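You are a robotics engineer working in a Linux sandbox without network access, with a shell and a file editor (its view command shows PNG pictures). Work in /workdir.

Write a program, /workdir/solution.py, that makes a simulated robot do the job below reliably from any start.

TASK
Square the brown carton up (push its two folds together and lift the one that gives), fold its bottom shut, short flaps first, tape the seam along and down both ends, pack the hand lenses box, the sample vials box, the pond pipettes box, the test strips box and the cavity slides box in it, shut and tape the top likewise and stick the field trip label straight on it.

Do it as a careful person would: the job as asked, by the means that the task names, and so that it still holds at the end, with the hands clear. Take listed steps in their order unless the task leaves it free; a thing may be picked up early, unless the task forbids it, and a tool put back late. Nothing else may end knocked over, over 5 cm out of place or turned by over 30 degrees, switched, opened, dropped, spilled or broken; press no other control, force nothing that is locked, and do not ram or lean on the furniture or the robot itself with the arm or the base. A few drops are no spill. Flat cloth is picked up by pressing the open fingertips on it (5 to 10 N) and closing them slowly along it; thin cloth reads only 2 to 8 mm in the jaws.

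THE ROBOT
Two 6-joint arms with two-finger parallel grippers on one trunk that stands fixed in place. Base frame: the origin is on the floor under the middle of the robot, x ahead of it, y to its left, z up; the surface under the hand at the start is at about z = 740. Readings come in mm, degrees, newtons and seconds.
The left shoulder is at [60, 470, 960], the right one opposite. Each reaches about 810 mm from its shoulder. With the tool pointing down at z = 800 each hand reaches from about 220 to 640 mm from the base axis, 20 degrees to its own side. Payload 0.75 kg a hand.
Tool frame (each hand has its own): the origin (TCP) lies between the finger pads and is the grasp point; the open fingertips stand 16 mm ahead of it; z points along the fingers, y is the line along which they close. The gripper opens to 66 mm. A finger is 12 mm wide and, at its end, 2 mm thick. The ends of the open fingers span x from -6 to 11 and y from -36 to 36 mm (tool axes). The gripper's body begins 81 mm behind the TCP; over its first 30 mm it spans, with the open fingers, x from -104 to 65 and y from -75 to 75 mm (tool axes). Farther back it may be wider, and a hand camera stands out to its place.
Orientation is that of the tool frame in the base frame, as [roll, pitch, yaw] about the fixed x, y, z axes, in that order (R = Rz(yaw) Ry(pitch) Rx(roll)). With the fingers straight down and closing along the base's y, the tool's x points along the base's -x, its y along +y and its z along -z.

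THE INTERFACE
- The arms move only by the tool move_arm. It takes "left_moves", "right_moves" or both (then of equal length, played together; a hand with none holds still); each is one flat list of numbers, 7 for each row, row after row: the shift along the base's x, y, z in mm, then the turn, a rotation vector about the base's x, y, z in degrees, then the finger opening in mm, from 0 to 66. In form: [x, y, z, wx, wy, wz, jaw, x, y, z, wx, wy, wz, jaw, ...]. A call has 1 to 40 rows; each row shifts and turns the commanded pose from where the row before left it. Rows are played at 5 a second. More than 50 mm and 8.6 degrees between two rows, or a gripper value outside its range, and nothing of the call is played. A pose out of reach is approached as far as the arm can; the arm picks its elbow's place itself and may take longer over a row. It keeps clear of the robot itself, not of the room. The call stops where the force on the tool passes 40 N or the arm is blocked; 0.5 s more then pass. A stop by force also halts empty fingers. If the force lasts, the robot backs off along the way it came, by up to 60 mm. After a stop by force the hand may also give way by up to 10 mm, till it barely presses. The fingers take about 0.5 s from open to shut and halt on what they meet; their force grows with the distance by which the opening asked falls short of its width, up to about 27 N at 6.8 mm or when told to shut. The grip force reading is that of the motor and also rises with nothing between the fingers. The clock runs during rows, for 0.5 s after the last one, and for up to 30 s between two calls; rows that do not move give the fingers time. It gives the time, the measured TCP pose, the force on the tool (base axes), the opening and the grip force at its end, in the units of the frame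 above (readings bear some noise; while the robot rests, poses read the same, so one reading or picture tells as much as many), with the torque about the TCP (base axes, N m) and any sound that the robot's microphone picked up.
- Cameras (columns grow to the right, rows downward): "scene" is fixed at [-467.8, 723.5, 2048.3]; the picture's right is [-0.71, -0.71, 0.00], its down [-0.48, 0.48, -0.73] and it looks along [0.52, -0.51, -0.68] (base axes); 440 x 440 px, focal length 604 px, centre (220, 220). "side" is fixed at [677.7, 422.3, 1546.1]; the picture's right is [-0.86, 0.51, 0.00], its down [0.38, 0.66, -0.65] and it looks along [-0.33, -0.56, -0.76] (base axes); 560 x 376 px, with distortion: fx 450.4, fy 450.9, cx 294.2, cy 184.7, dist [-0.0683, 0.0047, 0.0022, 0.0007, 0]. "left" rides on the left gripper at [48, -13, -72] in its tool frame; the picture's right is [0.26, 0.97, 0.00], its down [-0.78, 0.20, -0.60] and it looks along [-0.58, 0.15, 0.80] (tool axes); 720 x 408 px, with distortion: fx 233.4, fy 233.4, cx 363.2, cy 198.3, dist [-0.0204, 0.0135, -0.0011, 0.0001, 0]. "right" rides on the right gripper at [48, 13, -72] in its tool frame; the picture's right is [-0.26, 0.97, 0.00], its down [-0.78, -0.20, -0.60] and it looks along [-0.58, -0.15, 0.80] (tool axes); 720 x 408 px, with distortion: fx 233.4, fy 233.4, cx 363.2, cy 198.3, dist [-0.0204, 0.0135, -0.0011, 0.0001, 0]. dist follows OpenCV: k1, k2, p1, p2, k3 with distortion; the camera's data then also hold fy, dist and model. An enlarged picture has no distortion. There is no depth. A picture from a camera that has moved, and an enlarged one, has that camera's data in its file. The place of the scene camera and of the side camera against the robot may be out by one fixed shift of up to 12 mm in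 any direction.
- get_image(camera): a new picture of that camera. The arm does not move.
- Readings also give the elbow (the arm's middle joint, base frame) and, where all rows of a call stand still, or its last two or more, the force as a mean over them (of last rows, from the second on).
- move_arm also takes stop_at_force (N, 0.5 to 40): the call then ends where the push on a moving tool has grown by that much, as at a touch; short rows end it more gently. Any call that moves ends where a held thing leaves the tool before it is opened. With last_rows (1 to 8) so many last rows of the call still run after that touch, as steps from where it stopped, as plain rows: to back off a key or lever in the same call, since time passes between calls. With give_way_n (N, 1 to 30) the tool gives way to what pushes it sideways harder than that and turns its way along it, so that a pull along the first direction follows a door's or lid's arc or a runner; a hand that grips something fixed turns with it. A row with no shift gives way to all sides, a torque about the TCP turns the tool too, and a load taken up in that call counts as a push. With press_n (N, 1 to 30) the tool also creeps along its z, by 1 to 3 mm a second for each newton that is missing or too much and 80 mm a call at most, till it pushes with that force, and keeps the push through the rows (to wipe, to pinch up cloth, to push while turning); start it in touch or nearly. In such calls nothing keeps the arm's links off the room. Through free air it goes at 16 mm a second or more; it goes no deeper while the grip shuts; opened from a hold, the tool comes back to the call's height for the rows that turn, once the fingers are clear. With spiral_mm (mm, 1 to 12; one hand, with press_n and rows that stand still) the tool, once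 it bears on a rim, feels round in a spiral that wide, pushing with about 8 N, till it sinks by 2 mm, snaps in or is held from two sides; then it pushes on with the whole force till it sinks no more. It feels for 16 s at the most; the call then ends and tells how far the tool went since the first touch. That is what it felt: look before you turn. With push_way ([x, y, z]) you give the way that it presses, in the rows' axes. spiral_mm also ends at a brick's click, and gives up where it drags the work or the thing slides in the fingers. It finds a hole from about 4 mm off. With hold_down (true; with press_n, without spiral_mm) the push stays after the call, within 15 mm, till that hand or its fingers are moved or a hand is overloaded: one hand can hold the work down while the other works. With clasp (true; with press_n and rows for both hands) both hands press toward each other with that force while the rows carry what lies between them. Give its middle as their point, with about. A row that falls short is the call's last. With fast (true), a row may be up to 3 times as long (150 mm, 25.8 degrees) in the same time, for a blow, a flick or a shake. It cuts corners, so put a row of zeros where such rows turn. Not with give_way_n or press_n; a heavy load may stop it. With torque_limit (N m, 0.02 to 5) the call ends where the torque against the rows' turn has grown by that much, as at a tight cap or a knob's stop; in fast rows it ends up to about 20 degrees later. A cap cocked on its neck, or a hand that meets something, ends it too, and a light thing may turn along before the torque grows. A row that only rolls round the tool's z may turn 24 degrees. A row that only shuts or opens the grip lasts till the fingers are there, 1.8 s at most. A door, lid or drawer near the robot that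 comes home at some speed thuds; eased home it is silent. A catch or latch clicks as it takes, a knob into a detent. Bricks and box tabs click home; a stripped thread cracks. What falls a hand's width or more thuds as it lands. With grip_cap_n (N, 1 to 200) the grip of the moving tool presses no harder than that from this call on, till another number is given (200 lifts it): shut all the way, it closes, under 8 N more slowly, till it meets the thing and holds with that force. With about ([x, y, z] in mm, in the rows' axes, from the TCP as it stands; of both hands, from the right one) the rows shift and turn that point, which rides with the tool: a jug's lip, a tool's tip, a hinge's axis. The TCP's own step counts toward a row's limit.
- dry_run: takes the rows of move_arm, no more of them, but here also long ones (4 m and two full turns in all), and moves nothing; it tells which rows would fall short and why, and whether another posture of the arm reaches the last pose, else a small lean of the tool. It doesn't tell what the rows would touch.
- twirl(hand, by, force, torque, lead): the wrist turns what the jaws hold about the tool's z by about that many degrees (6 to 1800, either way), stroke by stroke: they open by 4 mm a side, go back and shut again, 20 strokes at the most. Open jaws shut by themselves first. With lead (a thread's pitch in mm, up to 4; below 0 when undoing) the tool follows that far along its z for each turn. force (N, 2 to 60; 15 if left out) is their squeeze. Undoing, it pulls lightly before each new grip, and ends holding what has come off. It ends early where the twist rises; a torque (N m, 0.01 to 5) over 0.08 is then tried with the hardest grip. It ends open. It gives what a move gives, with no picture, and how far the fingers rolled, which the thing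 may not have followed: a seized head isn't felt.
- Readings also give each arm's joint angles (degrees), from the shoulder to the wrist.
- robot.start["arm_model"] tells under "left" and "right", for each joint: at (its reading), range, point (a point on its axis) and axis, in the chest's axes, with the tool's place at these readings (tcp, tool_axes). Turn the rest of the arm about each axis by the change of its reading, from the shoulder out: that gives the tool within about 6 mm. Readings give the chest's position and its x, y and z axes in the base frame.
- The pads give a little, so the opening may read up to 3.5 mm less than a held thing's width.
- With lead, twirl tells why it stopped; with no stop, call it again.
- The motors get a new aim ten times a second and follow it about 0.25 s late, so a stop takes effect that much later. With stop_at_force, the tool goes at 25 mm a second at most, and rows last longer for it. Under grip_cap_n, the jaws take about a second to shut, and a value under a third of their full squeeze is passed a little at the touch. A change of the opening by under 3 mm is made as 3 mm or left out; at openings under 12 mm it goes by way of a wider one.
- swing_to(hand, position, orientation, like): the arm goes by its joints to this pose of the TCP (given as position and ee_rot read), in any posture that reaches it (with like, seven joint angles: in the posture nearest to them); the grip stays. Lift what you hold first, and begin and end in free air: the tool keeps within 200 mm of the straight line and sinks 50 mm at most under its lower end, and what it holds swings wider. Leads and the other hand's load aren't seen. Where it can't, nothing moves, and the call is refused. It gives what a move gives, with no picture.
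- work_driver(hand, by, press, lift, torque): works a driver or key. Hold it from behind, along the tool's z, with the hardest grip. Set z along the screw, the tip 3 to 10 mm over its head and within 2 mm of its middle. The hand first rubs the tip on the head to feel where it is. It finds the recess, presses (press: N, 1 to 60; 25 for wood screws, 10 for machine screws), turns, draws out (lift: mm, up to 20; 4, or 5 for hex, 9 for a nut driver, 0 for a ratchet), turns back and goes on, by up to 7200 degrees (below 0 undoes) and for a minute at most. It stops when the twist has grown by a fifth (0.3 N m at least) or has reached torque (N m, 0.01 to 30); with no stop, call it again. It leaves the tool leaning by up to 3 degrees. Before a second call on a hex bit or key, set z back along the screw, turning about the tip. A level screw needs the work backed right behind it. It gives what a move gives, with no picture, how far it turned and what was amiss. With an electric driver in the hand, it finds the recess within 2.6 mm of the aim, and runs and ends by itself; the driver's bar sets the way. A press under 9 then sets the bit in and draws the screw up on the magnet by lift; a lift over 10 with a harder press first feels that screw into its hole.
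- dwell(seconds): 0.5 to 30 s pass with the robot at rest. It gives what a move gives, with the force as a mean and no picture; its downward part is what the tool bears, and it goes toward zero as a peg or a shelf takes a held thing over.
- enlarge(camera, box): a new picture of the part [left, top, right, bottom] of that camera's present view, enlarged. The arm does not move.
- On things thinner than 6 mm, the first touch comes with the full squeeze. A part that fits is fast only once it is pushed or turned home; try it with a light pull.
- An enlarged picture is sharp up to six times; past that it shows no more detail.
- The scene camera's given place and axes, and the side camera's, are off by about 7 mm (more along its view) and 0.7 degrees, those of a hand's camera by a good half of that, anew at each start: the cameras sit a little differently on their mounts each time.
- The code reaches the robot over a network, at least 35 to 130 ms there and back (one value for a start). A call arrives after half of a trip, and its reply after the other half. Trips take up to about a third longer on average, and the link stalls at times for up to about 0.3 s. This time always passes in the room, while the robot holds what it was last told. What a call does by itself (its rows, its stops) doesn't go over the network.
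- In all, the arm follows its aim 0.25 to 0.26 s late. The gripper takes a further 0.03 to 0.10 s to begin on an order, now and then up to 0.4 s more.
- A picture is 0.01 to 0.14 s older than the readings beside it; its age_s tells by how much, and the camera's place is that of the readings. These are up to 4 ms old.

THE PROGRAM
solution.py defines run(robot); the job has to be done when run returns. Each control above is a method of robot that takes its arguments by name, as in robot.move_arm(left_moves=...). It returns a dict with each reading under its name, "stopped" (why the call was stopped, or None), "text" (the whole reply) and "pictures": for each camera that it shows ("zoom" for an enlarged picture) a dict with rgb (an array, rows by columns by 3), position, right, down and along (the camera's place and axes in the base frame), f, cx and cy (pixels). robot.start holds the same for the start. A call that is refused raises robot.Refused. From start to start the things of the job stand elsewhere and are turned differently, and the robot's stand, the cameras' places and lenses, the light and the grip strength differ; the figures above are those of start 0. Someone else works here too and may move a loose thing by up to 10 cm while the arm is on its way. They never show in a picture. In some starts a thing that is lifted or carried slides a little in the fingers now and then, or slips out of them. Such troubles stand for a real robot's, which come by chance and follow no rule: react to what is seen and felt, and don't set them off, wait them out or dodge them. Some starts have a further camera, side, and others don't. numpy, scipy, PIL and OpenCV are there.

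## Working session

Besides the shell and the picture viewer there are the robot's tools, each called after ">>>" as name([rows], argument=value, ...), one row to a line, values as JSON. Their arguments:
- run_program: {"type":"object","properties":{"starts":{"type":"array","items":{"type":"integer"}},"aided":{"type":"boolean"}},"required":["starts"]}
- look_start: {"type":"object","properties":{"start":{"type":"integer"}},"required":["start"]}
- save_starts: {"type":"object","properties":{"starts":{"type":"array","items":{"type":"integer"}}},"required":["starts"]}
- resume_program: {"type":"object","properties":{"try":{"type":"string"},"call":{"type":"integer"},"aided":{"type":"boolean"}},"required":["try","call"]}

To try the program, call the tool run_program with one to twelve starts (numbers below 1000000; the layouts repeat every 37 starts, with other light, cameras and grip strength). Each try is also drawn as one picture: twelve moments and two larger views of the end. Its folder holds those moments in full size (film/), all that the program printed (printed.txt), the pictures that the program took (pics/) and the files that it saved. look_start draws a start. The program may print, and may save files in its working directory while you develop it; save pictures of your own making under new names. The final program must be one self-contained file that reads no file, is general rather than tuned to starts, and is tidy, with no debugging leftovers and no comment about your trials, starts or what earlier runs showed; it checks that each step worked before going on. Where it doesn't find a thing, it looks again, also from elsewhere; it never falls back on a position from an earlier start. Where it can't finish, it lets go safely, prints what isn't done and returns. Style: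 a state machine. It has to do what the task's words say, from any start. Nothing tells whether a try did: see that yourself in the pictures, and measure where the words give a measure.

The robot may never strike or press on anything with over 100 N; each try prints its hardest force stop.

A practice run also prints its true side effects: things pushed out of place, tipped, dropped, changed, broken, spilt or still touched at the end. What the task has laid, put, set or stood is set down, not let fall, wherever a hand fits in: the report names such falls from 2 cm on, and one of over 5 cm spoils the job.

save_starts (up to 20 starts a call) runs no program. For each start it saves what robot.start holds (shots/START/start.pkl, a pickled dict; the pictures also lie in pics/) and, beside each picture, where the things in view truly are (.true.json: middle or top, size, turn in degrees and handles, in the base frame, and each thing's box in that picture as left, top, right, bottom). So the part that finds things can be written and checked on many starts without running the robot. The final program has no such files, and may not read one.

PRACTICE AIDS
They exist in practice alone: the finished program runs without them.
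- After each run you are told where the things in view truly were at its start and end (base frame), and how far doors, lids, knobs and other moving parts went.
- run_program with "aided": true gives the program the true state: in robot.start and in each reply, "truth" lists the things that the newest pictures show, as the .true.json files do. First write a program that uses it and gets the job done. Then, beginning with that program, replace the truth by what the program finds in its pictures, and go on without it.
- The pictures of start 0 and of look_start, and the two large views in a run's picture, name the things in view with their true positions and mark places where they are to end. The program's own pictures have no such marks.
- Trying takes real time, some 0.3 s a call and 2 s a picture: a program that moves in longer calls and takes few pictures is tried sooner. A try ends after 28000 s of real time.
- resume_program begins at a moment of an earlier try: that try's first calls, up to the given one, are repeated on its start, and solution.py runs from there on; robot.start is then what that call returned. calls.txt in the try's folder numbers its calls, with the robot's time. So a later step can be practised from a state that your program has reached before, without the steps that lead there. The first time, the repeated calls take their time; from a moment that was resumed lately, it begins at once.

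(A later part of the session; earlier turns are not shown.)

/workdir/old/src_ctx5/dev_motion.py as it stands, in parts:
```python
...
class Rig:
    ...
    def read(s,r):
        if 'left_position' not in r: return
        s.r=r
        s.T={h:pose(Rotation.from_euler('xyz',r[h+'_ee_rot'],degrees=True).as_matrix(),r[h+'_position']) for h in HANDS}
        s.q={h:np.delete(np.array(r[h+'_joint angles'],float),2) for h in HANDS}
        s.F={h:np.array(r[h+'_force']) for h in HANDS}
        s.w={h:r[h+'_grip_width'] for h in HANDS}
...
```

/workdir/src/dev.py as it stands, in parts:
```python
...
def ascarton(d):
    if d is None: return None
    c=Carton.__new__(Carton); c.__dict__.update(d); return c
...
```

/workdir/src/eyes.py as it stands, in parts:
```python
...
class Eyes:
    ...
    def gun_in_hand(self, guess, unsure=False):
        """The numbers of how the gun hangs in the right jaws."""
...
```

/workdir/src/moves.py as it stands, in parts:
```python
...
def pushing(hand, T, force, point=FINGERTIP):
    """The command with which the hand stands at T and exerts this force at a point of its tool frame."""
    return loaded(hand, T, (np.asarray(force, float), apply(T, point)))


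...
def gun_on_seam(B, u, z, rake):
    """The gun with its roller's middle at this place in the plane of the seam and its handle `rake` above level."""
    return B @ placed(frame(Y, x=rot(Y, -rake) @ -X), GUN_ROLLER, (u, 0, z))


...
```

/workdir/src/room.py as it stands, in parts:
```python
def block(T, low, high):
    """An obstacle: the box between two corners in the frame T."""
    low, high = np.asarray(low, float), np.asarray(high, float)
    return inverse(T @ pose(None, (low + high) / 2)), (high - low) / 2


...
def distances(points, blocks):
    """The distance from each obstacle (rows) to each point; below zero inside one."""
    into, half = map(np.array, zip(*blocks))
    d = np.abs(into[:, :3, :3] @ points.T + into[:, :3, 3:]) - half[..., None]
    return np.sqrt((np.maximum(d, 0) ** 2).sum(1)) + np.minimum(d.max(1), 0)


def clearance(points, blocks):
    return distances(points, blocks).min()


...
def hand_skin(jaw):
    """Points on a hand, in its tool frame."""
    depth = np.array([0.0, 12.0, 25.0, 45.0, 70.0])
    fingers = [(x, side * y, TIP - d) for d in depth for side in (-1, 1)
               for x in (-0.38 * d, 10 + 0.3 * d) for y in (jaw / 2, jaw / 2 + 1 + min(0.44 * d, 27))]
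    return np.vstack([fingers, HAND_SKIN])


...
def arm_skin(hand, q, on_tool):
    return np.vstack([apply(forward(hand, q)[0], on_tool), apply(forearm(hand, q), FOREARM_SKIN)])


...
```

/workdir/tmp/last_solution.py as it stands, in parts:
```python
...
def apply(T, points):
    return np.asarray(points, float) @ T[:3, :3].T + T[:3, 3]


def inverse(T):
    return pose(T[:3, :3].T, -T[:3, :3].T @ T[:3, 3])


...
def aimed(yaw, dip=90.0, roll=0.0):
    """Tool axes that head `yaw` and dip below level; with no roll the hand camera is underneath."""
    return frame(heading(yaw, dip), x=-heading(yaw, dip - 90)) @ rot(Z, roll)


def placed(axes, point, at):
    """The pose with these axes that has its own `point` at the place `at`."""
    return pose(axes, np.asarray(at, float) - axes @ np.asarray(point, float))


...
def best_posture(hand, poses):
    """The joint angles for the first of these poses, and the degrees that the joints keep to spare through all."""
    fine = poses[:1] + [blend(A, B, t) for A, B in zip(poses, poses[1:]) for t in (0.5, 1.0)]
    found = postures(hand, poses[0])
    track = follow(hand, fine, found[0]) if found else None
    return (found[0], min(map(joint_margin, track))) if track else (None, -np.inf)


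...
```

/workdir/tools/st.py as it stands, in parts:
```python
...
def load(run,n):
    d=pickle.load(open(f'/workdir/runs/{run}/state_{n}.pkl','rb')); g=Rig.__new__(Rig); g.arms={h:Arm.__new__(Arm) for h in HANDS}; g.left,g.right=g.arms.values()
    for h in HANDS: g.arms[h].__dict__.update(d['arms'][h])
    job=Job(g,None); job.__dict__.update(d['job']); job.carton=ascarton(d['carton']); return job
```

```bash
cd /workdir && cat tools/ed.py tools/st.py tools/lib.py tmp/n1.py; cat src/dev.py | head -140; grep -h -i "short by" -r runs 2>/dev/null | head -3; ls | head -50
```

```text
def _p(p): return '/workdir/src/'+p+('' if p.endswith('.py') else '.py')
def sub(p,old,new,n=1):
    p=_p(p); s=open(p).read(); assert s.count(old)>=1,(p,old); s=s.replace(old,new) if n==0 else s.replace(old,new,n); open(p,'w').write(s)
def between(p,a,b,new):
    p=_p(p); s=open(p).read(); i=s.index(a); j=s.index(b,i) if b else len(s); open(p,'w').write(s[:i]+new+s[j:])
# load(RUN,n) -> job with a fake rig in that state (no robot)
exec(open('/workdir/tools/lib.py').read())
class _R: pass
def load(run,n):
    d=pickle.load(open(f'/workdir/runs/{run}/state_{n}.pkl','rb')); g=Rig.__new__(Rig); g.arms={h:Arm.__new__(Arm) for h in HANDS}; g.left,g.right=g.arms.values()
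    for h in HANDS: g.arms[h].__dict__.update(d['arms'][h])
    job=Job(g,None); job.__dict__.update(d['job']); job.carton=ascarton(d['carton']); return job
import os,glob
_c=os.getcwd(); os.chdir('/tmp')
for _f in ['head','kin','rig','view','room','model','moves','sight','shapes','eyes','worker','job','dev']: exec(compile(open(f'/workdir/src/{_f}.py').read(),f'/workdir/src/{_f}.py','exec'))
os.chdir(_c)
def views(run): return [asview(pickle.load(open(f,'rb'))) for f in sorted(glob.glob(f'/workdir/runs/{run}/pics/v*.pkl'))]
def survey(run,n=36):
    d=pickle.load(open(f'/workdir/runs/{run}/state_{n}.pkl','rb')); V=[v for v in views(run) if v.n<=n and v.hand]
    for v in V: v.correct(d['arms'][v.hand]['offsets'],d['arms'][v.hand]['mount'])
    for h in HANDS:
        c=colour_cast([v for v in V if v.hand==h])
        for v in V:
            if v.hand==h: v.cast=c
    return V,d
COL={'card':(170,120,60),'tape':(255,200,120),'red':(255,0,0),'mat':(60,120,160),'hand lenses':(0,220,0),'sample vials':(255,255,0),'pond pipettes':(255,110,0),'test strips':(190,0,255),'cavity slides':(0,0,255),'robot':(0,0,0),'white':(255,255,255)}
def classes(v):
    im=np.full(v.rgb.shape,150.)
    for k in ('card','mat','white','robot','pond pipettes','tape','red','hand lenses','sample vials','test strips','cavity slides'):
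        a=paint(v,k)[...,None]; im=im*(1-a)+a*COL[k]
    return im.astype('uint8')
def overlay(v,parts,reach=4,spacing=7,crop=True,size=400):
    k=2; im=cv2.resize(v.rgb,None,fx=k,fy=k,interpolation=cv2.INTER_CUBIC); allp=[]
    for name,own,hid in parts:
        _,_,P,out=outline(v,own,hid,spacing)
        if len(P)<3: continue
        off,found,cov,g=find_edges(v,name,P,out,reach); px=(v.project(P)+.5)*k-.5; allp.append(px)
        for p,o,f,c in zip(px,off,found,cov): cv2.circle(im,(int(round(p[0])),int(round(p[1]))),2,(0,255,255) if f and abs(o)<2.2 else (255,255,0) if f else (90,90,255) if c else (255,0,255),-1)
    if not allp: return None
    if crop:
        a=np.vstack(allp); c=(a.min(0)+a.max(0))/2; r=int(np.ptp(a,axis=0).max()/2+30)
        im=cv2.resize(cv2.getRectSubPix(im,(2*r,2*r),tuple(map(float,c))),(size,size),interpolation=cv2.INTER_AREA)
    return im
def sheet(ims,cols,out='/workdir/tmp/a.png'):
    ims=[i for i in ims if i is not None]
    while len(ims)%cols: ims.append(ims[0]*0)
    cv2.imwrite(out,np.vstack([np.hstack(ims[i:i+cols]) for i in range(0,len(ims),cols)])[...,::-1])
exec(open('/workdir/tools/st.py').read())
def olf(hand,B,angle,u=84.,radius=52.,dip=15,roll=180):
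    hinge = B @ pose(rot(Z, 90 - 90 * SIDE[hand])) @ pose(rot(X, angle), (0, SHORT / 2 + 2, 0))
    return hinge @ placed(aimed(180, dip, roll), FINGERTIP, (u, 0, radius))
for x,y,yaw in ((331,-136,-86),(345,-150,-92),(358,-170,-90),(370,-150,-98)):
  C=Carton('upright',x,y,yaw).with_flaps((-30,-46,100,100)); B=C.rim; qr=postures('right',wedge(B,OPEN/2,-29,-4*Z,36,12))[0]; rb=arm_blocks('right',qr,OPEN)
  for dip,roll in ((15,180),(22,180),(30,180),(15,0),(25,0)):
    row=[]
    for a in (-38,-30,-15,0,30,60,78):
        T=olf('left',B,a,dip=dip,roll=roll); q=postures('left',T); P=apply(T,hand_skin(44 if a<-20 else 4))
        row.append('%3.0f/%3.0f/%3.0f'%(clearance(P,FIXTURES),joint_margin(q[0]) if q else -99,clearance(P,rb)))
    print(x,y,dip,roll,*row,' ',best_posture('left',[olf('left',B,-30,150,65,dip,roll)]+[olf('left',B,a,dip=dip,roll=roll) for a in (-30,30,78)])[1].round())


import os,pickle,time,json,sys
np.set_printoptions(precision=1,suppress=True,linewidth=220)
LOG=open('log.txt','w',buffering=1); DEV={}
def log(*a,**k): print(*[round(float(x),2) if isinstance(x,(float,np.floating)) else x for x in a],file=LOG,**k)
def things(r):
    t=r['truth']
    if isinstance(t,dict): t=t['things']
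    return {x['name'].replace('brown carton ',''):x for x in t}
class DevRig(Rig):
    quiet=True
    def __init__(s,robot):
        robot.start.setdefault('pictures',{}); super().__init__(robot); s.n=0; s.truth=things(robot.start) if robot.start.get('truth') else {}; s.fresh={}; s.reply={}
    def call(s,name,**k):
        s.n+=1; r=super().call(name,**k); s.reply=r
        if name=='move_arm': s.fresh={}
        if r.get('truth'): s.truth.update(things(r)); s.fresh.update(things(r))
        if name=='move_arm':
            hs=[h for h in HANDS if h+'_moves' in k]
            extra=[f'{a}={v}' for a,v in r.items() if not (a=='heard' and DEV.get('trace')) and not a.startswith(('left_','right_','chest','text','time_s','pictures','stopped','truth')) and 'joints allow' not in a and 'stops so far' not in a]
            if not s.quiet or r['stopped'] or extra: log(s.n,'t%.0f'%r['time_s'],*[f"{h[0]} p{a.pose[:3,3]} e{a.pose[:3,3]-a.goal[:3,3]} F{a.force.round()} w{a.width}" for h in hs for a in [s.arms[h]]],r['stopped'] or '',*extra)
        return r
def flat(v): return {k:x for k,x in v.__dict__.items() if k!='paints'}
def asview(d):
    v=View.__new__(View); v.__dict__.update(cast=np.zeros(2),doubt=.8 if d.get("hand") else 1.5); v.__dict__.update(d); v.paints={}; return v
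def ascarton(d):
    if d is None: return None
    c=Carton.__new__(Carton); c.__dict__.update(d); return c
def true_carton(T,guess):
    from scipy.optimize import least_squares
    fl={e:[T.get(f'{k} {e} flap',{}).get('now',a) for k,a in zip(SIDES,guess.flaps[e])] for e in ('bottom','top')}
    op=[T[k+' wall']['now'] if k!='back' else 180-T[k+' wall']['now'] for k in SIDES[1:] if k+' wall' in T]
    c=guess.but(opening=np.mean(op) if op else guess.opening,**fl)
    def miss(p):
        r=[]
        for k,(W,lo,hi) in c.but(x=p[0],y=p[1],yaw=p[2]).panels().items():
            n='brown carton' if k=='front' else k+' wall' if isinstance(k,str) else f'{k[0]} {k[1]} flap'
            if n in T: r.append(apply(W,(np.array(lo)+hi)/2)-T[n]['centre'])
        return np.ravel(r)
    if len(miss([0,0,0]))<6: return None,0
    f=least_squares(miss,[c.x,c.y,c.yaw]); return c.but(x=f.x[0],y=f.x[1],yaw=f.x[2]),np.abs(f.fun).max()
class DevEyes(Eyes):
    gauge=np.eye(4)
    def look(s,camera,point=None,size=0.):
        v=super().look(camera,point,size)
        if v: v.n=s.rig.n; v.cam=camera; pickle.dump(flat(v),open(f'pics/v{v.n:04d}.pkl','wb'))
        return v
    def T(s):
        G=s.gauge; out={}
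        for k,t in s.rig.fresh.items():
            t=dict(t); out[k]=t
            if 'centre' in t: t['centre']=apply(G,t['centre'])
            if 'yaw' in t: t['yaw']+=yaw_of(G)
            if 'handles' in t: t['handles']=apply(G,t['handles'])
        return out
    def q(s,kind,*a):
        f=s.last; pickle.dump((kind,a,[v.n for v in s.seen],s.T()),open(f'pics/q{s.rig.n:04d}_{len(os.listdir("pics"))}.pkl','wb'))
        return f'#{s.rig.n} '+''.join(v.cam[:2] if not v.hand else v.cam[0].upper() for v in s.seen[-6:])+f' {f.hits} {f.share:.2f} d{f.doubts[:3].max():.1f}'
    def carton(s,guess,**k):
        c=super().carton(guess,**k); tag=s.q('carton',dict(guess.__dict__),k); t,res=true_carton(s.T(),c or guess); F=lambda c:np.round(list(c.upper.values())).astype(int)
        log('   C',tag,*([c.stance[:2],vec(c.x,c.y,c.yaw,c.opening),F(c)] if c else ['NONE']),*(['| err',vec(c.x-t.x,c.y-t.y,c.yaw-t.yaw,c.opening-t.opening),F(t)] if c and t else ['| true',vec(t.x,t.y,t.yaw,t.opening),F(t)] if t else []),'res %.0f'%res if res>5 else '')
        return c
    def lv(s,name,T,tag,per):
        t=s.T().get(name) or (s.rig.truth.get(name) if s.gauge is DevEyes.gauge else None)
        if t and T is not None: s.pairs=getattr(s,'pairs',[])+[(vec(*t['centre']),T[:3,3])]
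        log('   '+name[:12],tag,'NONE' if T is None else vec(*T[:3,3],yaw_of(T)),*(['| err',vec(*(T[:3,3]-t['centre']),wrap(yaw_of(T)-t['yaw'],per)),'tilt %s'%t['tilt'] if t.get('tilt') else ''] if t and T is not None else ['| true',t['centre'],t['yaw'],t.get('tilt')] if t else []))
        return T
    def box(s,name,guess,hiding):
        T=super().box(name,guess,hiding); return s.lv(name+' box',T,s.q('box',name,guess,hiding),180)
    def level_thing(s,kind,guess):
        T=super().level_thing(kind,guess); return s.lv({'gun':'red tape gun','label':'field trip label'}[kind],T,s.q(kind,guess),360)
    def calibrate_fixed(s,parts,points):
        if getattr(s,'pairs',None):
            a,b=(np.array(x)[:,:2] for x in zip(*s.pairs)); A,B=a-a.mean(0),b-b.mean(0); R=rot(Z,np.degrees(np.arctan2((A[:,0]*B[:,1]-A[:,1]*B[:,0]).sum(),(A*B).sum())))
            s.gauge=pose(R,np.append(b.mean(0)-R[:2,:2]@a.mean(0),0)); log('   gauge',yaw_of(s.gauge),apply(s.gauge,(350,-160,0))-(350,-160,0))
        pickle.dump((parts,points),open('pics/parts.pkl','wb')); super().calibrate_fixed(parts,points)
    def true_gun(s):
        t=s.T().get('red tape gun')
        if not t: return None
        I=inverse(s.rig.right.pose); c=apply(I,t['centre']); d=c-apply(I,t['handles'][0])
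        sw=np.degrees(np.arctan2(d[0],d[2])); p=np.degrees(np.arcsin(d[1]/np.linalg.norm(d)))-10.4
        return sw,p,pose(gun_in_hand(sw,p)[:3,:3],c)
    def gun_in_hand(s,guess,unsure=False):
        n=super().gun_in_hand(guess,unsure); tag=s.q('hang',guess,unsure,s.rig.right.pose); t=s.true_gun()
        log('   hang',tag,n,*(['| true',vec(*t[:2]),'roller err',apply(gun_in_hand(*n),GUN_ROLLER)-apply(t[2],GUN_ROLLER)] if t and n is not None else [])); return n
    def box_in_hand(s,hand,name,held):
        H=super().box_in_hand(hand,name,held); tag=s.q('held',hand,name,held,s.rig.arms[hand].pose); t=s.T().get(name+' box'); P=s.rig.arms[hand].pose
        log('   held',tag,'NONE' if H is None else vec(*apply(held@inverse(H),(0,0,0)),*rotvec((held@inverse(H))[:3,:3])),*(['| true',apply(held@inverse(P),t['centre']),t.get('tilt')] if t else [])); return H
    def label_in_hand(s,hand,pinch):
        H=super().label_in_hand(hand,pinch); log('   label held',s.q('lheld',hand,pinch,s.rig.arms[hand].pose),s.last.numbers); return H
    def label_at(s,L):
        T=super().label_at(L); return s.lv('field trip label',T,s.q('lat',L),360)
    def bare_places(s,c):
        s.q('tape',dict(c.__dict__)); return super().bare_places(c)
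def side(job,P,size):
    e=job.eyes; return next(filter(None,(e.look(c,np.array(P,float),size) for c in ('side','scene') if c in e.lenses)),None)
def peek(job,size=400,always=False):
    if (DEV.get('peek') or always) and job.carton:
        side(job,job.carton.pose[:3,3]+30*Z,size); T=job.eyes.T(); ab=lambda k:''.join(w[0].upper() if w!='bottom' else 'b' for w in k.split()[:2]).replace('T','t').replace('W','w')
        log('   PEEK',job.rig.n,' '.join(f"{ab(k)}={v['now']:.0f}" for k,v in sorted(T.items()) if 'now' in v),*[f"{k[:4]}{apply(inverse(job.carton.rim),T[k+' box']['centre'])}t{T[k+' box']['tilt']}" for k in job.packed if k+' box' in T])
def trace_gun(job,stop,B):
    if not DEV.get('trace'): log(*[round(float(x)) for x in stop[:2]])
    if DEV.get('trace'):
        a=job.rig.right; side(job,B[:3,3],700); c,res=true_carton(job.eyes.T(),job.carton); side(job,apply(a.pose,(20,0,140)),330); t=job.eyes.true_gun(); I=inverse(c.rim if c and res<6 else B)
        log(job.rig.n,*[round(float(x)) for x in stop[:4]],'w',a.width,*(['true',vec(*t[:2]),apply(I@a.pose@t[2],GUN_ROLLER)] if t else []),*(['C',vec(*apply(inverse(B),c.rim[:3,3])[:2],c.yaw-yaw_of(B),c.opening),'%.0f'%res] if c else []),*job.rig.sounds[DEV.get('heard',0):]); DEV['heard']=len(job.rig.sounds)
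def peek_box(job,hand,name,pick):
    if DEV.get('box'):
        a=job.rig.arms[hand]; job.eyes.look(hand); side(job,pick[:3,3],120); t=job.eyes.T().get(name+' box',{})
        log('   BOX',job.rig.n,'w',a.width,'e',a.pose[:3,3]-pick[:3,3],'F',a.force,'q',a.joints,*(['in tool',apply(inverse(a.pose),t['centre']),t['yaw'],t['tilt']] if t else []))
def peek_label(job,hand):
    if DEV.get('label',1):
        a=job.rig.arms[hand]; side(job,apply(a.pose,(0,0,40)),230); t=job.eyes.T().get('field trip label',{})
        log('   LABEL',job.rig.n,'w',a.width,'tip',apply(a.pose,FINGERTIP),'e',a.pose[:3,3]-a.goal[:3,3],*([t['centre'],'yaw %.0f'%t['yaw'],'tilt',t['tilt'],t['foot_top_z']] if t else []),*job.rig.sounds); job.rig.sounds.clear()
class Stop(BaseException): pass
def failed(job,state,trouble):
    log('!! TROUBLE',state,job.rig.n,trouble); peek(job,560,True)
    if DEV.get('halt') is not None and sum(job.tries.values())>=DEV['halt']: raise Stop
def mark(job,state):
    g,e=job.rig,job.eyes; log('==',state,g.n,'t%.0f'%g.reply.get('time_s',0))
    if g.n==DEV.get('loaded'): return
    pickle.dump(dict(arms={h:dict(a.__dict__) for h,a in g.arms.items()},n=g.n,truth=g.truth,state=state,job={k:v for k,v in job.__dict__.items() if k not in('rig','eyes','carton')},carton=job.carton and dict(job.carton.__dict__),
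        eyes=dict(casts=e.casts,fixes=e.fixes,gauge=e.gauge),lenses={c:{**flat(v),'rgb':None} for c,v in e.lenses.items()}),open(f'state_{g.n}.pkl','wb'))
    if state==DEV.get('stop'): raise Stop
def start(robot,run=None,n=None,state=None,quiet=True,**dev):
    DEV.update(dev); os.makedirs('pics',exist_ok=True); g=DevRig(robot); g.quiet=quiet; e=DevEyes(g); job=Job(g,e)
    if run:
        d=pickle.load(open(f'/workdir/runs/{run}/state_{n}.pkl','rb')); g.n=DEV['loaded']=n; g.truth=d['truth']
        for h in HANDS: g.arms[h].__dict__.update(d['arms'][h])
        job.__dict__.update(d['job']); job.tries.clear(); job.carton=ascarton(d['carton']); e.__dict__.update(d['eyes']); e.lenses={c:asview(v) for c,v in d['lenses'].items()}; state=state or d['state']
    return job,state or 'survey'
def play(job,state):
    try: job.run(state)
    except Stop: pass
440 t545 r p[ 246.5 -265.8  889.4] e[0.7 3.3 7.4] F[ 5. -2.  4.] w56.2  right hand out of reach, approached as far as the arm can=row 25 (row 25: the arm would meet the robot's body; short by 9.0 mm and 5.0 degrees)
!! TROUBLE bring_back 440 a move fell short: row 25 (row 25: the arm would meet the robot's body; short by 9.0 mm and 5.0 degrees)
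442 t546 r p[ 246.5 -265.8  889.4] e[ 14.3  47.  -19.6] F[4. 0. 3.] w56.2  right hand out of reach, approached as far as the arm can=row 1 (row 1: the arm would meet the robot's body; short by 14.0 mm and 0.0 degrees)
exp
old
pics
runs
shots
solution.py
src
start0
tmp
tools
```

```bash
cd /workdir && grep -h "out of reach" runs/11[0-7]*/log.txt | cut -c1-260 | head; cat > tmp/h1.py <<'E'
exec(open('/workdir/tools/st.py').read())
import glob
for run in ['116_start2','116_start0','116_start31','116_start35']:
    for f in sorted(glob.glob(f'/workdir/runs/{run}/state_*.pkl'),key=lambda f:int(f.split('_')[-1][:-4])):
        d=pickle.load(open(f,'rb'))
        if d['state']=='tape_seam':
            C=ascarton(d['carton']); B=C.rim; row=[]
            for yaw,dip in ((28,20),(22,20),(16,20),(28,24)):
                T=B@placed(aimed(yaw,dip,90),FINGERTIP,(-25,-48,CARD/2+25-dip)); P=pushing('left',T,-12*Z,vec(5,0,-25)); q,m=best_posture('left',[P])
                row.append('%3.0f/%3.0f'%(clearance(arm_skin('left',q,hand_skin(0)),FIXTURES),m))
            print(run,d['n'],C.stance,vec(C.x,C.y,C.yaw),*row)
E
python3 tmp/h1.py; cat tmp/r5.py | head -30
```

```text
23 t52 l p[ 829.4  452.3 1057.6] e[43.2  2.3 -2.7] F[-8.  0. -1.] w66.1  left hand out of reach, approached as far as the arm can=row 3 (row 3: the arm is stretched; short by 18.0 mm and 0.0 degrees)
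[ 829.4  451.9 1057.8] [ 787.2  451.9 1073.3] None {'left hand out of reach, approached as far as the arm can': 'row 3 (row 3: the arm is stretched; short by 18.0 mm and 0.0 degrees)'}
31 t72 l p[ 829.8  450.9 1057.5] e[43.6  0.9 -2.8] F[ 2. -1.  2.] w66.1  left hand out of reach, approached as far as the arm can=row 3 (row 3: the arm is stretched; short by 18.0 mm and 0.0 degrees)
[ 829.8  450.9 1057.5] [ 787.2  451.9 1073.3] None {'left hand out of reach, approached as far as the arm can': 'row 3 (row 3: the arm is stretched; short by 18.0 mm and 0.0 degrees)'}
58 t133 r p[ 830.1 -446.3 1056.8] e[43.9  3.7 -3.5] F[-7. -0.  2.] w66.1  right hand out of reach, approached as far as the arm can=row 3 (row 3: the arm is stretched; short by 20.0 mm and 0.0 degrees)
[ 830.1 -446.6 1057.3] [ 787.2 -448.3 1073.3] None {'right hand out of reach, approached as far as the arm can': 'row 3 (row 3: the arm is stretched; short by 20.0 mm and 0.0 degrees)'}
66 t153 r p[ 829.5 -446.7 1059.2] e[43.3  3.3 -1.1] F[-8.  0.  0.] w66.1  right hand out of reach, approached as far as the arm can=row 3 (row 3: the arm is stretched; short by 17.0 mm and 0.0 degrees)
[ 829.4 -446.1 1059.5] [ 787.2 -448.3 1073.3] None {'right hand out of reach, approached as far as the arm can': 'row 3 (row 3: the arm is stretched; short by 17.0 mm and 0.0 degrees)'}
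142 t153 l p[632.1  84.1 772.8] e[ 0.4 -7.5  7.5] F[-10.   8.   0.] w65.6  left hand out of reach, approached as far as the arm can=row 1 (row 1: the arm is stretched; short by 0.0 mm and 3.0 degrees)
1014 t1530 l p[ 288.  -109.2  847.1] e[ 2.1 -3.8 23.9] F[-6. 14. 21.] w0.0  left hand out of reach, approached as far as the arm can=row 18 (row 18: the arm would meet the robot's body; short by 3.0 mm and 0.0 degrees)
116_start2 618 bottom up [ 326.4 -154.4  -87.7]  14/ 18  18/ 13  24/ -1  18/ 13
116_start2 1013 upright [ 347.3 -151.2  -91.8]  -6/  8  -6/ -1  -5/ 15  -3/ 10
116_start2 1093 upright [ 343.6 -150.5  -93.8]  -6/  3  -6/  4  -5/ 20  -2/  4
116_start2 1173 upright [ 341.6 -145.8  -94.4]  -6/  1  -5/  5  -5/ 21  -2/  2
116_start0 341 bottom up [ 322.6 -155.7  -88.9]  14/ 17  17/ 10  24/  3  18/ 12
116_start0 745 upright [ 338.  -146.3  -91.2]  -6/ 11  -5/ -5  -5/ 11  -2/ 14
116_start31 251 bottom up [ 329.8 -149.3  -88.9]  16/ 17  22/  7  29/  5  19/ 12
116_start31 704 upright [ 345.4 -150.3  -93.4]  -6/  3  -6/  3  -5/ 19  -2/  5
116_start35 393 bottom up [ 315.5 -144.8  -87.9]  15/ 20  15/ 14  18/ -3  18/ 15
116_start35 897 upright [ 352.8 -146.7  -92.9]  -6/  3  -6/  4  -5/ 20  -2/  4
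116_start35 1024 upright [ 381.5 -146.8  -92.3]  -3/ -1   2/  9   6/ 24  -3/ -1
116_start35 1176 upright [ 353.3 -146.6  -92.8]  -6/  3  -6/  3  -5/ 20  -2/  5
116_start35 1327 upright [ 352.5 -146.   -94.6]  -6/ -2  -5/  8  -5/ 24  -2/ -1
import sys; exec(open('/workdir/tools/lib.py').read()); sys.path.insert(0,'/workdir/tools'); from lay import truth
P=lambda t:pose(rot(Z,t['yaw']),t['centre'])
def tool(size,twist, tip, lean, turn):
    axes = rot(Z, twist) @ rot(Y, lean) @ rot(X, tip) @ frame(-Z, x=X) @ rot(Z, turn)
    return placed(axes, FINGERTIP, (0, 0, size[2] / 2 - 14))
ways = sorted(itertools.product((0, -12, 12, -24, 24), (0, -7, 7, -14, 14), (0, -15, 15, -30, 30, -42, 42), (0, 180)), key=lambda w: abs(w[0]) / 6 + abs(w[1]) / 4 + abs(w[2]) / 15)
for s in range(37):
    TR=truth(s)
    for name,size in BOXES.items():
        t=TR.get(name+' box')
        if not t: print(s,name,'unseen'); continue
        T=P(t); r=np.linalg.norm(T[:2,3]-SHOULDER['left'][:2]); out=[]
        if r<600: continue
        for h in HANDS:
            w=next((w for w in ways if size[1] / np.cos(np.radians(w[0])) + abs(w[0]) / 5 <= 59 and best_posture(h,[shifted(T@tool(size,*w),60*Z),T@tool(size,*w)])[1]>3),None); out.append(w and w[:3])
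        if out[0] is None or out[0][0] or out[0][1]: print(s,name[:6],T[:2,3],'r%.0f'%r,'a%.0f'%wrap(yaw_of(T)-bearing('left',T[:3,3]),180),'rR%.0f'%np.linalg.norm(T[:2,3]-SHOULDER['right'][:2]),*out)
```

```bash
cd /workdir && cat > tmp/h1.py <<'E'
exec(open('/workdir/tools/st.py').read())
import glob
for run in ['116_start2','116_start0','116_start31','116_start35']:
    for f in sorted(glob.glob(f'/workdir/runs/{run}/state_*.pkl'),key=lambda f:int(f.split('_')[-1][:-4])):
        d=pickle.load(open(f,'rb'))
        if d['state']=='tape_seam':
            C=ascarton(d['carton']); B=C.rim; row=[]; hang=d['job']['hang']; hold=gun_in_hand(*(hang*(1,0,1,1,1)))
            obst=[]
            for u,rake in ((-90,75),(-65, 67), (-40, 58), (-10, 48), (20, 39), (48, 29), (74, 18)):
                G=gun_on_seam(B,u,ROLLER_TOP,rake); H=G@inverse(hold); obst+=[block(G,*p) for p in GUN_PARTS]+[block(H,*p) for p in HAND_PARTS]
            for yaw,dip,w in ((28,20,-48),(28,25,-48),(28,28,-48),(31,28,-48),(31,32,-48)):
                T=B@placed(aimed(yaw,dip,90),FINGERTIP,(-25,w,CARD/2+max(25-dip,1))); P=pushing('left',T,-12*Z,vec(5,0,-25)); q,m=best_posture('left',[P])
                q2=best_posture('left',[B@placed(aimed(70,22.5,90),FINGERTIP,(-2,12,4)),P])[1]
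                row.append('%3.0f/%3.0f/%3.0f/g%3.0f'%(clearance(arm_skin('left',q,hand_skin(0)),FIXTURES),m,q2,clearance(apply(T,hand_skin(0)),obst)))
            print(run,d['n'],C.stance[:2],vec(C.x,C.y,C.yaw),*row)
E
python3 tmp/h1.py
```

```text
116_start2 618 bo [ 326.4 -154.4  -87.7]  14/ 18/ 13/g -7  20/ 12/ 12/g -9  26/  9/  9/g -6  26/ 12/ 12/g -6  33/ 10/ 10/g -4
116_start2 1013 up [ 347.3 -151.2  -91.8]  -6/  8/  8/g -7  -1/ 11/  9/g -9   5/ 11/  9/g -6   5/ 12/  9/g -6  10/  7/  7/g -4
116_start2 1093 up [ 343.6 -150.5  -93.8]  -6/  3/  3/g -7  -0/  5/  5/g -9   5/  7/  7/g -6   5/ 12/ 10/g -6  11/  6/  6/g -4
116_start2 1173 up [ 341.6 -145.8  -94.4]  -6/  1/  1/g -7  -0/  2/  2/g -9   6/  4/  4/g -6   5/ 13/ 12/g -6  11/  6/  6/g -4
116_start0 341 bo [ 322.6 -155.7  -88.9]  14/ 17/ 14/g -7  20/ 11/ 11/g -9  26/  8/  8/g -6  26/ 11/ 11/g -6  34/  9/  9/g -4
116_start0 745 up [ 338.  -146.3  -91.2]  -6/ 11/ 10/g -7  -0/ 15/ 10/g -9   5/ 13/ 10/g -6  -0/ 14/ 10/g -6  -0/  8/  8/g -4
116_start31 251 bo [ 329.8 -149.3  -88.9]  16/ 17/ 15/g -7  21/ 11/ 11/g -9  27/  7/  7/g -6  26/ 10/ 10/g -6  34/  8/  8/g -4
116_start31 704 up [ 345.4 -150.3  -93.4]  -6/  3/  3/g -7  -0/  5/  5/g -9   5/  8/  8/g -6   5/ 12/ 10/g -6  12/  6/  6/g -4
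116_start35 393 bo [ 315.5 -144.8  -87.9]  15/ 20/ 16/g -7  20/ 13/ 13/g -9  26/ 10/ 10/g -6  26/ 13/ 13/g -6  34/ 11/ 11/g -4
116_start35 897 up [ 352.8 -146.7  -92.9]  -6/  3/  3/g -7  -0/  5/  5/g -9   5/  7/  7/g -6   5/ 12/ 10/g -6  13/  6/  6/g -4
116_start35 1024 up [ 381.5 -146.8  -92.3]  -3/ -1/ -1/g -7  -1/ -0/ -0/g -9   4/  1/  1/g -6   4/ 10/  8/g -6  12/  4/  4/g -4
116_start35 1176 up [ 353.3 -146.6  -92.8]  -6/  3/  3/g -7  -0/  5/  5/g -9   5/  7/  7/g -6   5/ 12/ 10/g -6  13/  6/  6/g -4
116_start35 1327 up [ 352.5 -146.   -94.6]  -6/ -2/ -2/g -7  -0/ -1/ -1/g -9   5/ -0/ -0/g -6   5/ 12/ 11/g -6  13/  5/  5/g -4
```

```bash
cd /workdir && cat > tmp/h2.py <<'E'
exec(open('/workdir/tools/st.py').read())
d=pickle.load(open('/workdir/runs/116_start2/state_1013.pkl','rb'))
C=ascarton(d['carton']); B=C.rim; hang=d['job']['hang']; hold=gun_in_hand(*(hang*(1,0,1,1,1)))
for yaw,dip,w in ((28,20,-48),(31,28,-48),(31,28,-52)):
  T=B@placed(aimed(yaw,dip,90),FINGERTIP,(-25,w,CARD/2+max(25-dip,1))); S=hand_skin(0); P=apply(T,S)
  for u,rake in ((-90,75),(-65, 67), (-40, 58), (-10, 48), (20, 39)):
    G=gun_on_seam(B,u,ROLLER_TOP,rake); H=G@inverse(hold); D=distances(P,[block(G,*p) for p in GUN_PARTS]+[block(H,*p) for p in HAND_PARTS])
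    i,j=np.unravel_index(D.argmin(),D.shape)
    print(yaw,dip,w,u,D.min(1).round(),S[j],apply(inverse(G),P[j]))
E
python3 tmp/h2.py; grep -n "^def aimed" -A8 src/kin.py; grep -n "^def best_posture" -A25 src/kin.py;  grep -n "^def bearing" -A5 src/kin.py
```

```text
28 20 -48 -90 [ 79.   6.  -7. 196. 168. 265. 223.] [ 65.  30. -58.] [101.  -23.5 -22.1]
28 20 -48 -65 [ 93.  19.  11. 208. 180. 279. 235.] [ 50.  30. -58.] [112.3  -1.6 -35.3]
28 20 -48 -40 [122.  19.  14. 226. 198. 300. 254.] [10.  1. 16.] [140.3 -64.8 -42.6]
28 20 -48 -10 [162.  42.  14. 258. 233. 333. 287.] [10.  1. 16.] [158.1 -42.  -42.6]
28 20 -48 20 [198.  84.  32. 297. 275. 373. 329.] [10.  1. 16.] [182.6 -25.7 -42.6]
31 28 -48 -90 [ 72.  -1.  -6. 184. 155. 253. 211.] [ 65.  30. -58.] [ 95.9 -28.1 -22.2]
31 28 -48 -65 [ 83.  14.   7. 196. 167. 269. 223.] [ 50.  30. -58.] [106.3  -6.  -35.1]
31 28 -48 -40 [109.  16.  14. 215. 187. 288. 243.] [10.  1. 16.] [143.8 -66.8 -42.7]
31 28 -48 -10 [147.  31.  15. 245. 219. 318. 274.] [10.  1. 16.] [161.1 -44.6 -42.7]
31 28 -48 20 [186.  70.  34. 282. 260. 357. 314.] [10.  1. 16.] [185.2 -28.8 -42.7]
31 28 -52 -90 [ 74.   3.  -3. 185. 156. 254. 212.] [ 65.  30. -58.] [ 95.9 -28.1 -26.2]
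31 28 -52 -65 [ 85.  15.  11. 197. 168. 271. 223.] [ 50.  30. -58.] [106.3  -6.  -39.1]
31 28 -52 -40 [111.  20.  18. 215. 187. 289. 243.] [10.  1. 16.] [143.8 -66.8 -46.7]
31 28 -52 -10 [149.  33.  19. 245. 219. 319. 274.] [10.  1. 16.] [161.1 -44.6 -46.7]
31 28 -52 20 [188.  72.  36. 283. 260. 358. 314.] [10.  1. 16.] [185.2 -28.8 -46.7]
123:def aimed(yaw, dip=90.0, roll=0.0):
124-    """Tool axes that head `yaw` and dip below level; with no roll the hand camera is underneath."""
125-    return frame(heading(yaw, dip), x=-heading(yaw, dip - 90)) @ rot(Z, roll)
126-
127-
128-def placed(axes, point, at):
129-    """The pose with these axes that has its own `point` at the place `at`."""
130-    return pose(axes, np.asarray(at, float) - axes @ np.asarray(point, float))
131-
154:def best_posture(hand, poses):
155-    """The joint angles for the first of these poses, and the degrees that the joints keep to spare through all."""
156-    fine = poses[:1] + [blend(A, B, t) for A, B in zip(poses, poses[1:]) for t in (0.5, 1.0)]
157-    found = postures(hand, poses[0])
158-    track = follow(hand, fine, found[0]) if found else None
159-    return (found[0], min(map(joint_margin, track))) if track else (None, -np.inf)
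160-
161-
162-def sag(hand, q):
163-    """How far each joint hangs below its command under the arm's own weight (degrees)."""
164-    T, elbow, wrist = forward(hand, q)
165-    s, top = SIDE[hand], SHOULDER[hand]
166-    across, forearm = rot(Z, s * q[0])[:, 1], unit(wrist - elbow)
167-    masses = [(0.8, top + 0.7 * (elbow - top)), (0.73, elbow + 187 * forearm), (0.67, wrist + 82 * T[:3, 2])]
168-
169-    def torque(axis, point, first):
170-        return sum(axis @ np.cross(at - point, -0.00981 * mass * Z) for mass, at in masses[first:])
171-
172-    pitch = rot(forearm, s * q[3]) @ across
173-    return vec(0, 0.13 * torque(across, top, 0), 0.14 * torque(across, elbow, 1),
174-               0.7 * torque(s * forearm, wrist, 2), 0.2 * torque(pitch, wrist, 2), 0)
175-
176-
177-GIVE = vec(0.72, 0.21, 0.18, 0.7, 0.3, 1.0)
178-
179-
137:def bearing(hand, point):
138-    """The heading from a shoulder to a point."""
139-    x, y = point[:2] - SHOULDER[hand][:2]
140-    return np.degrees(np.arctan2(y, x))
141-
142-
```

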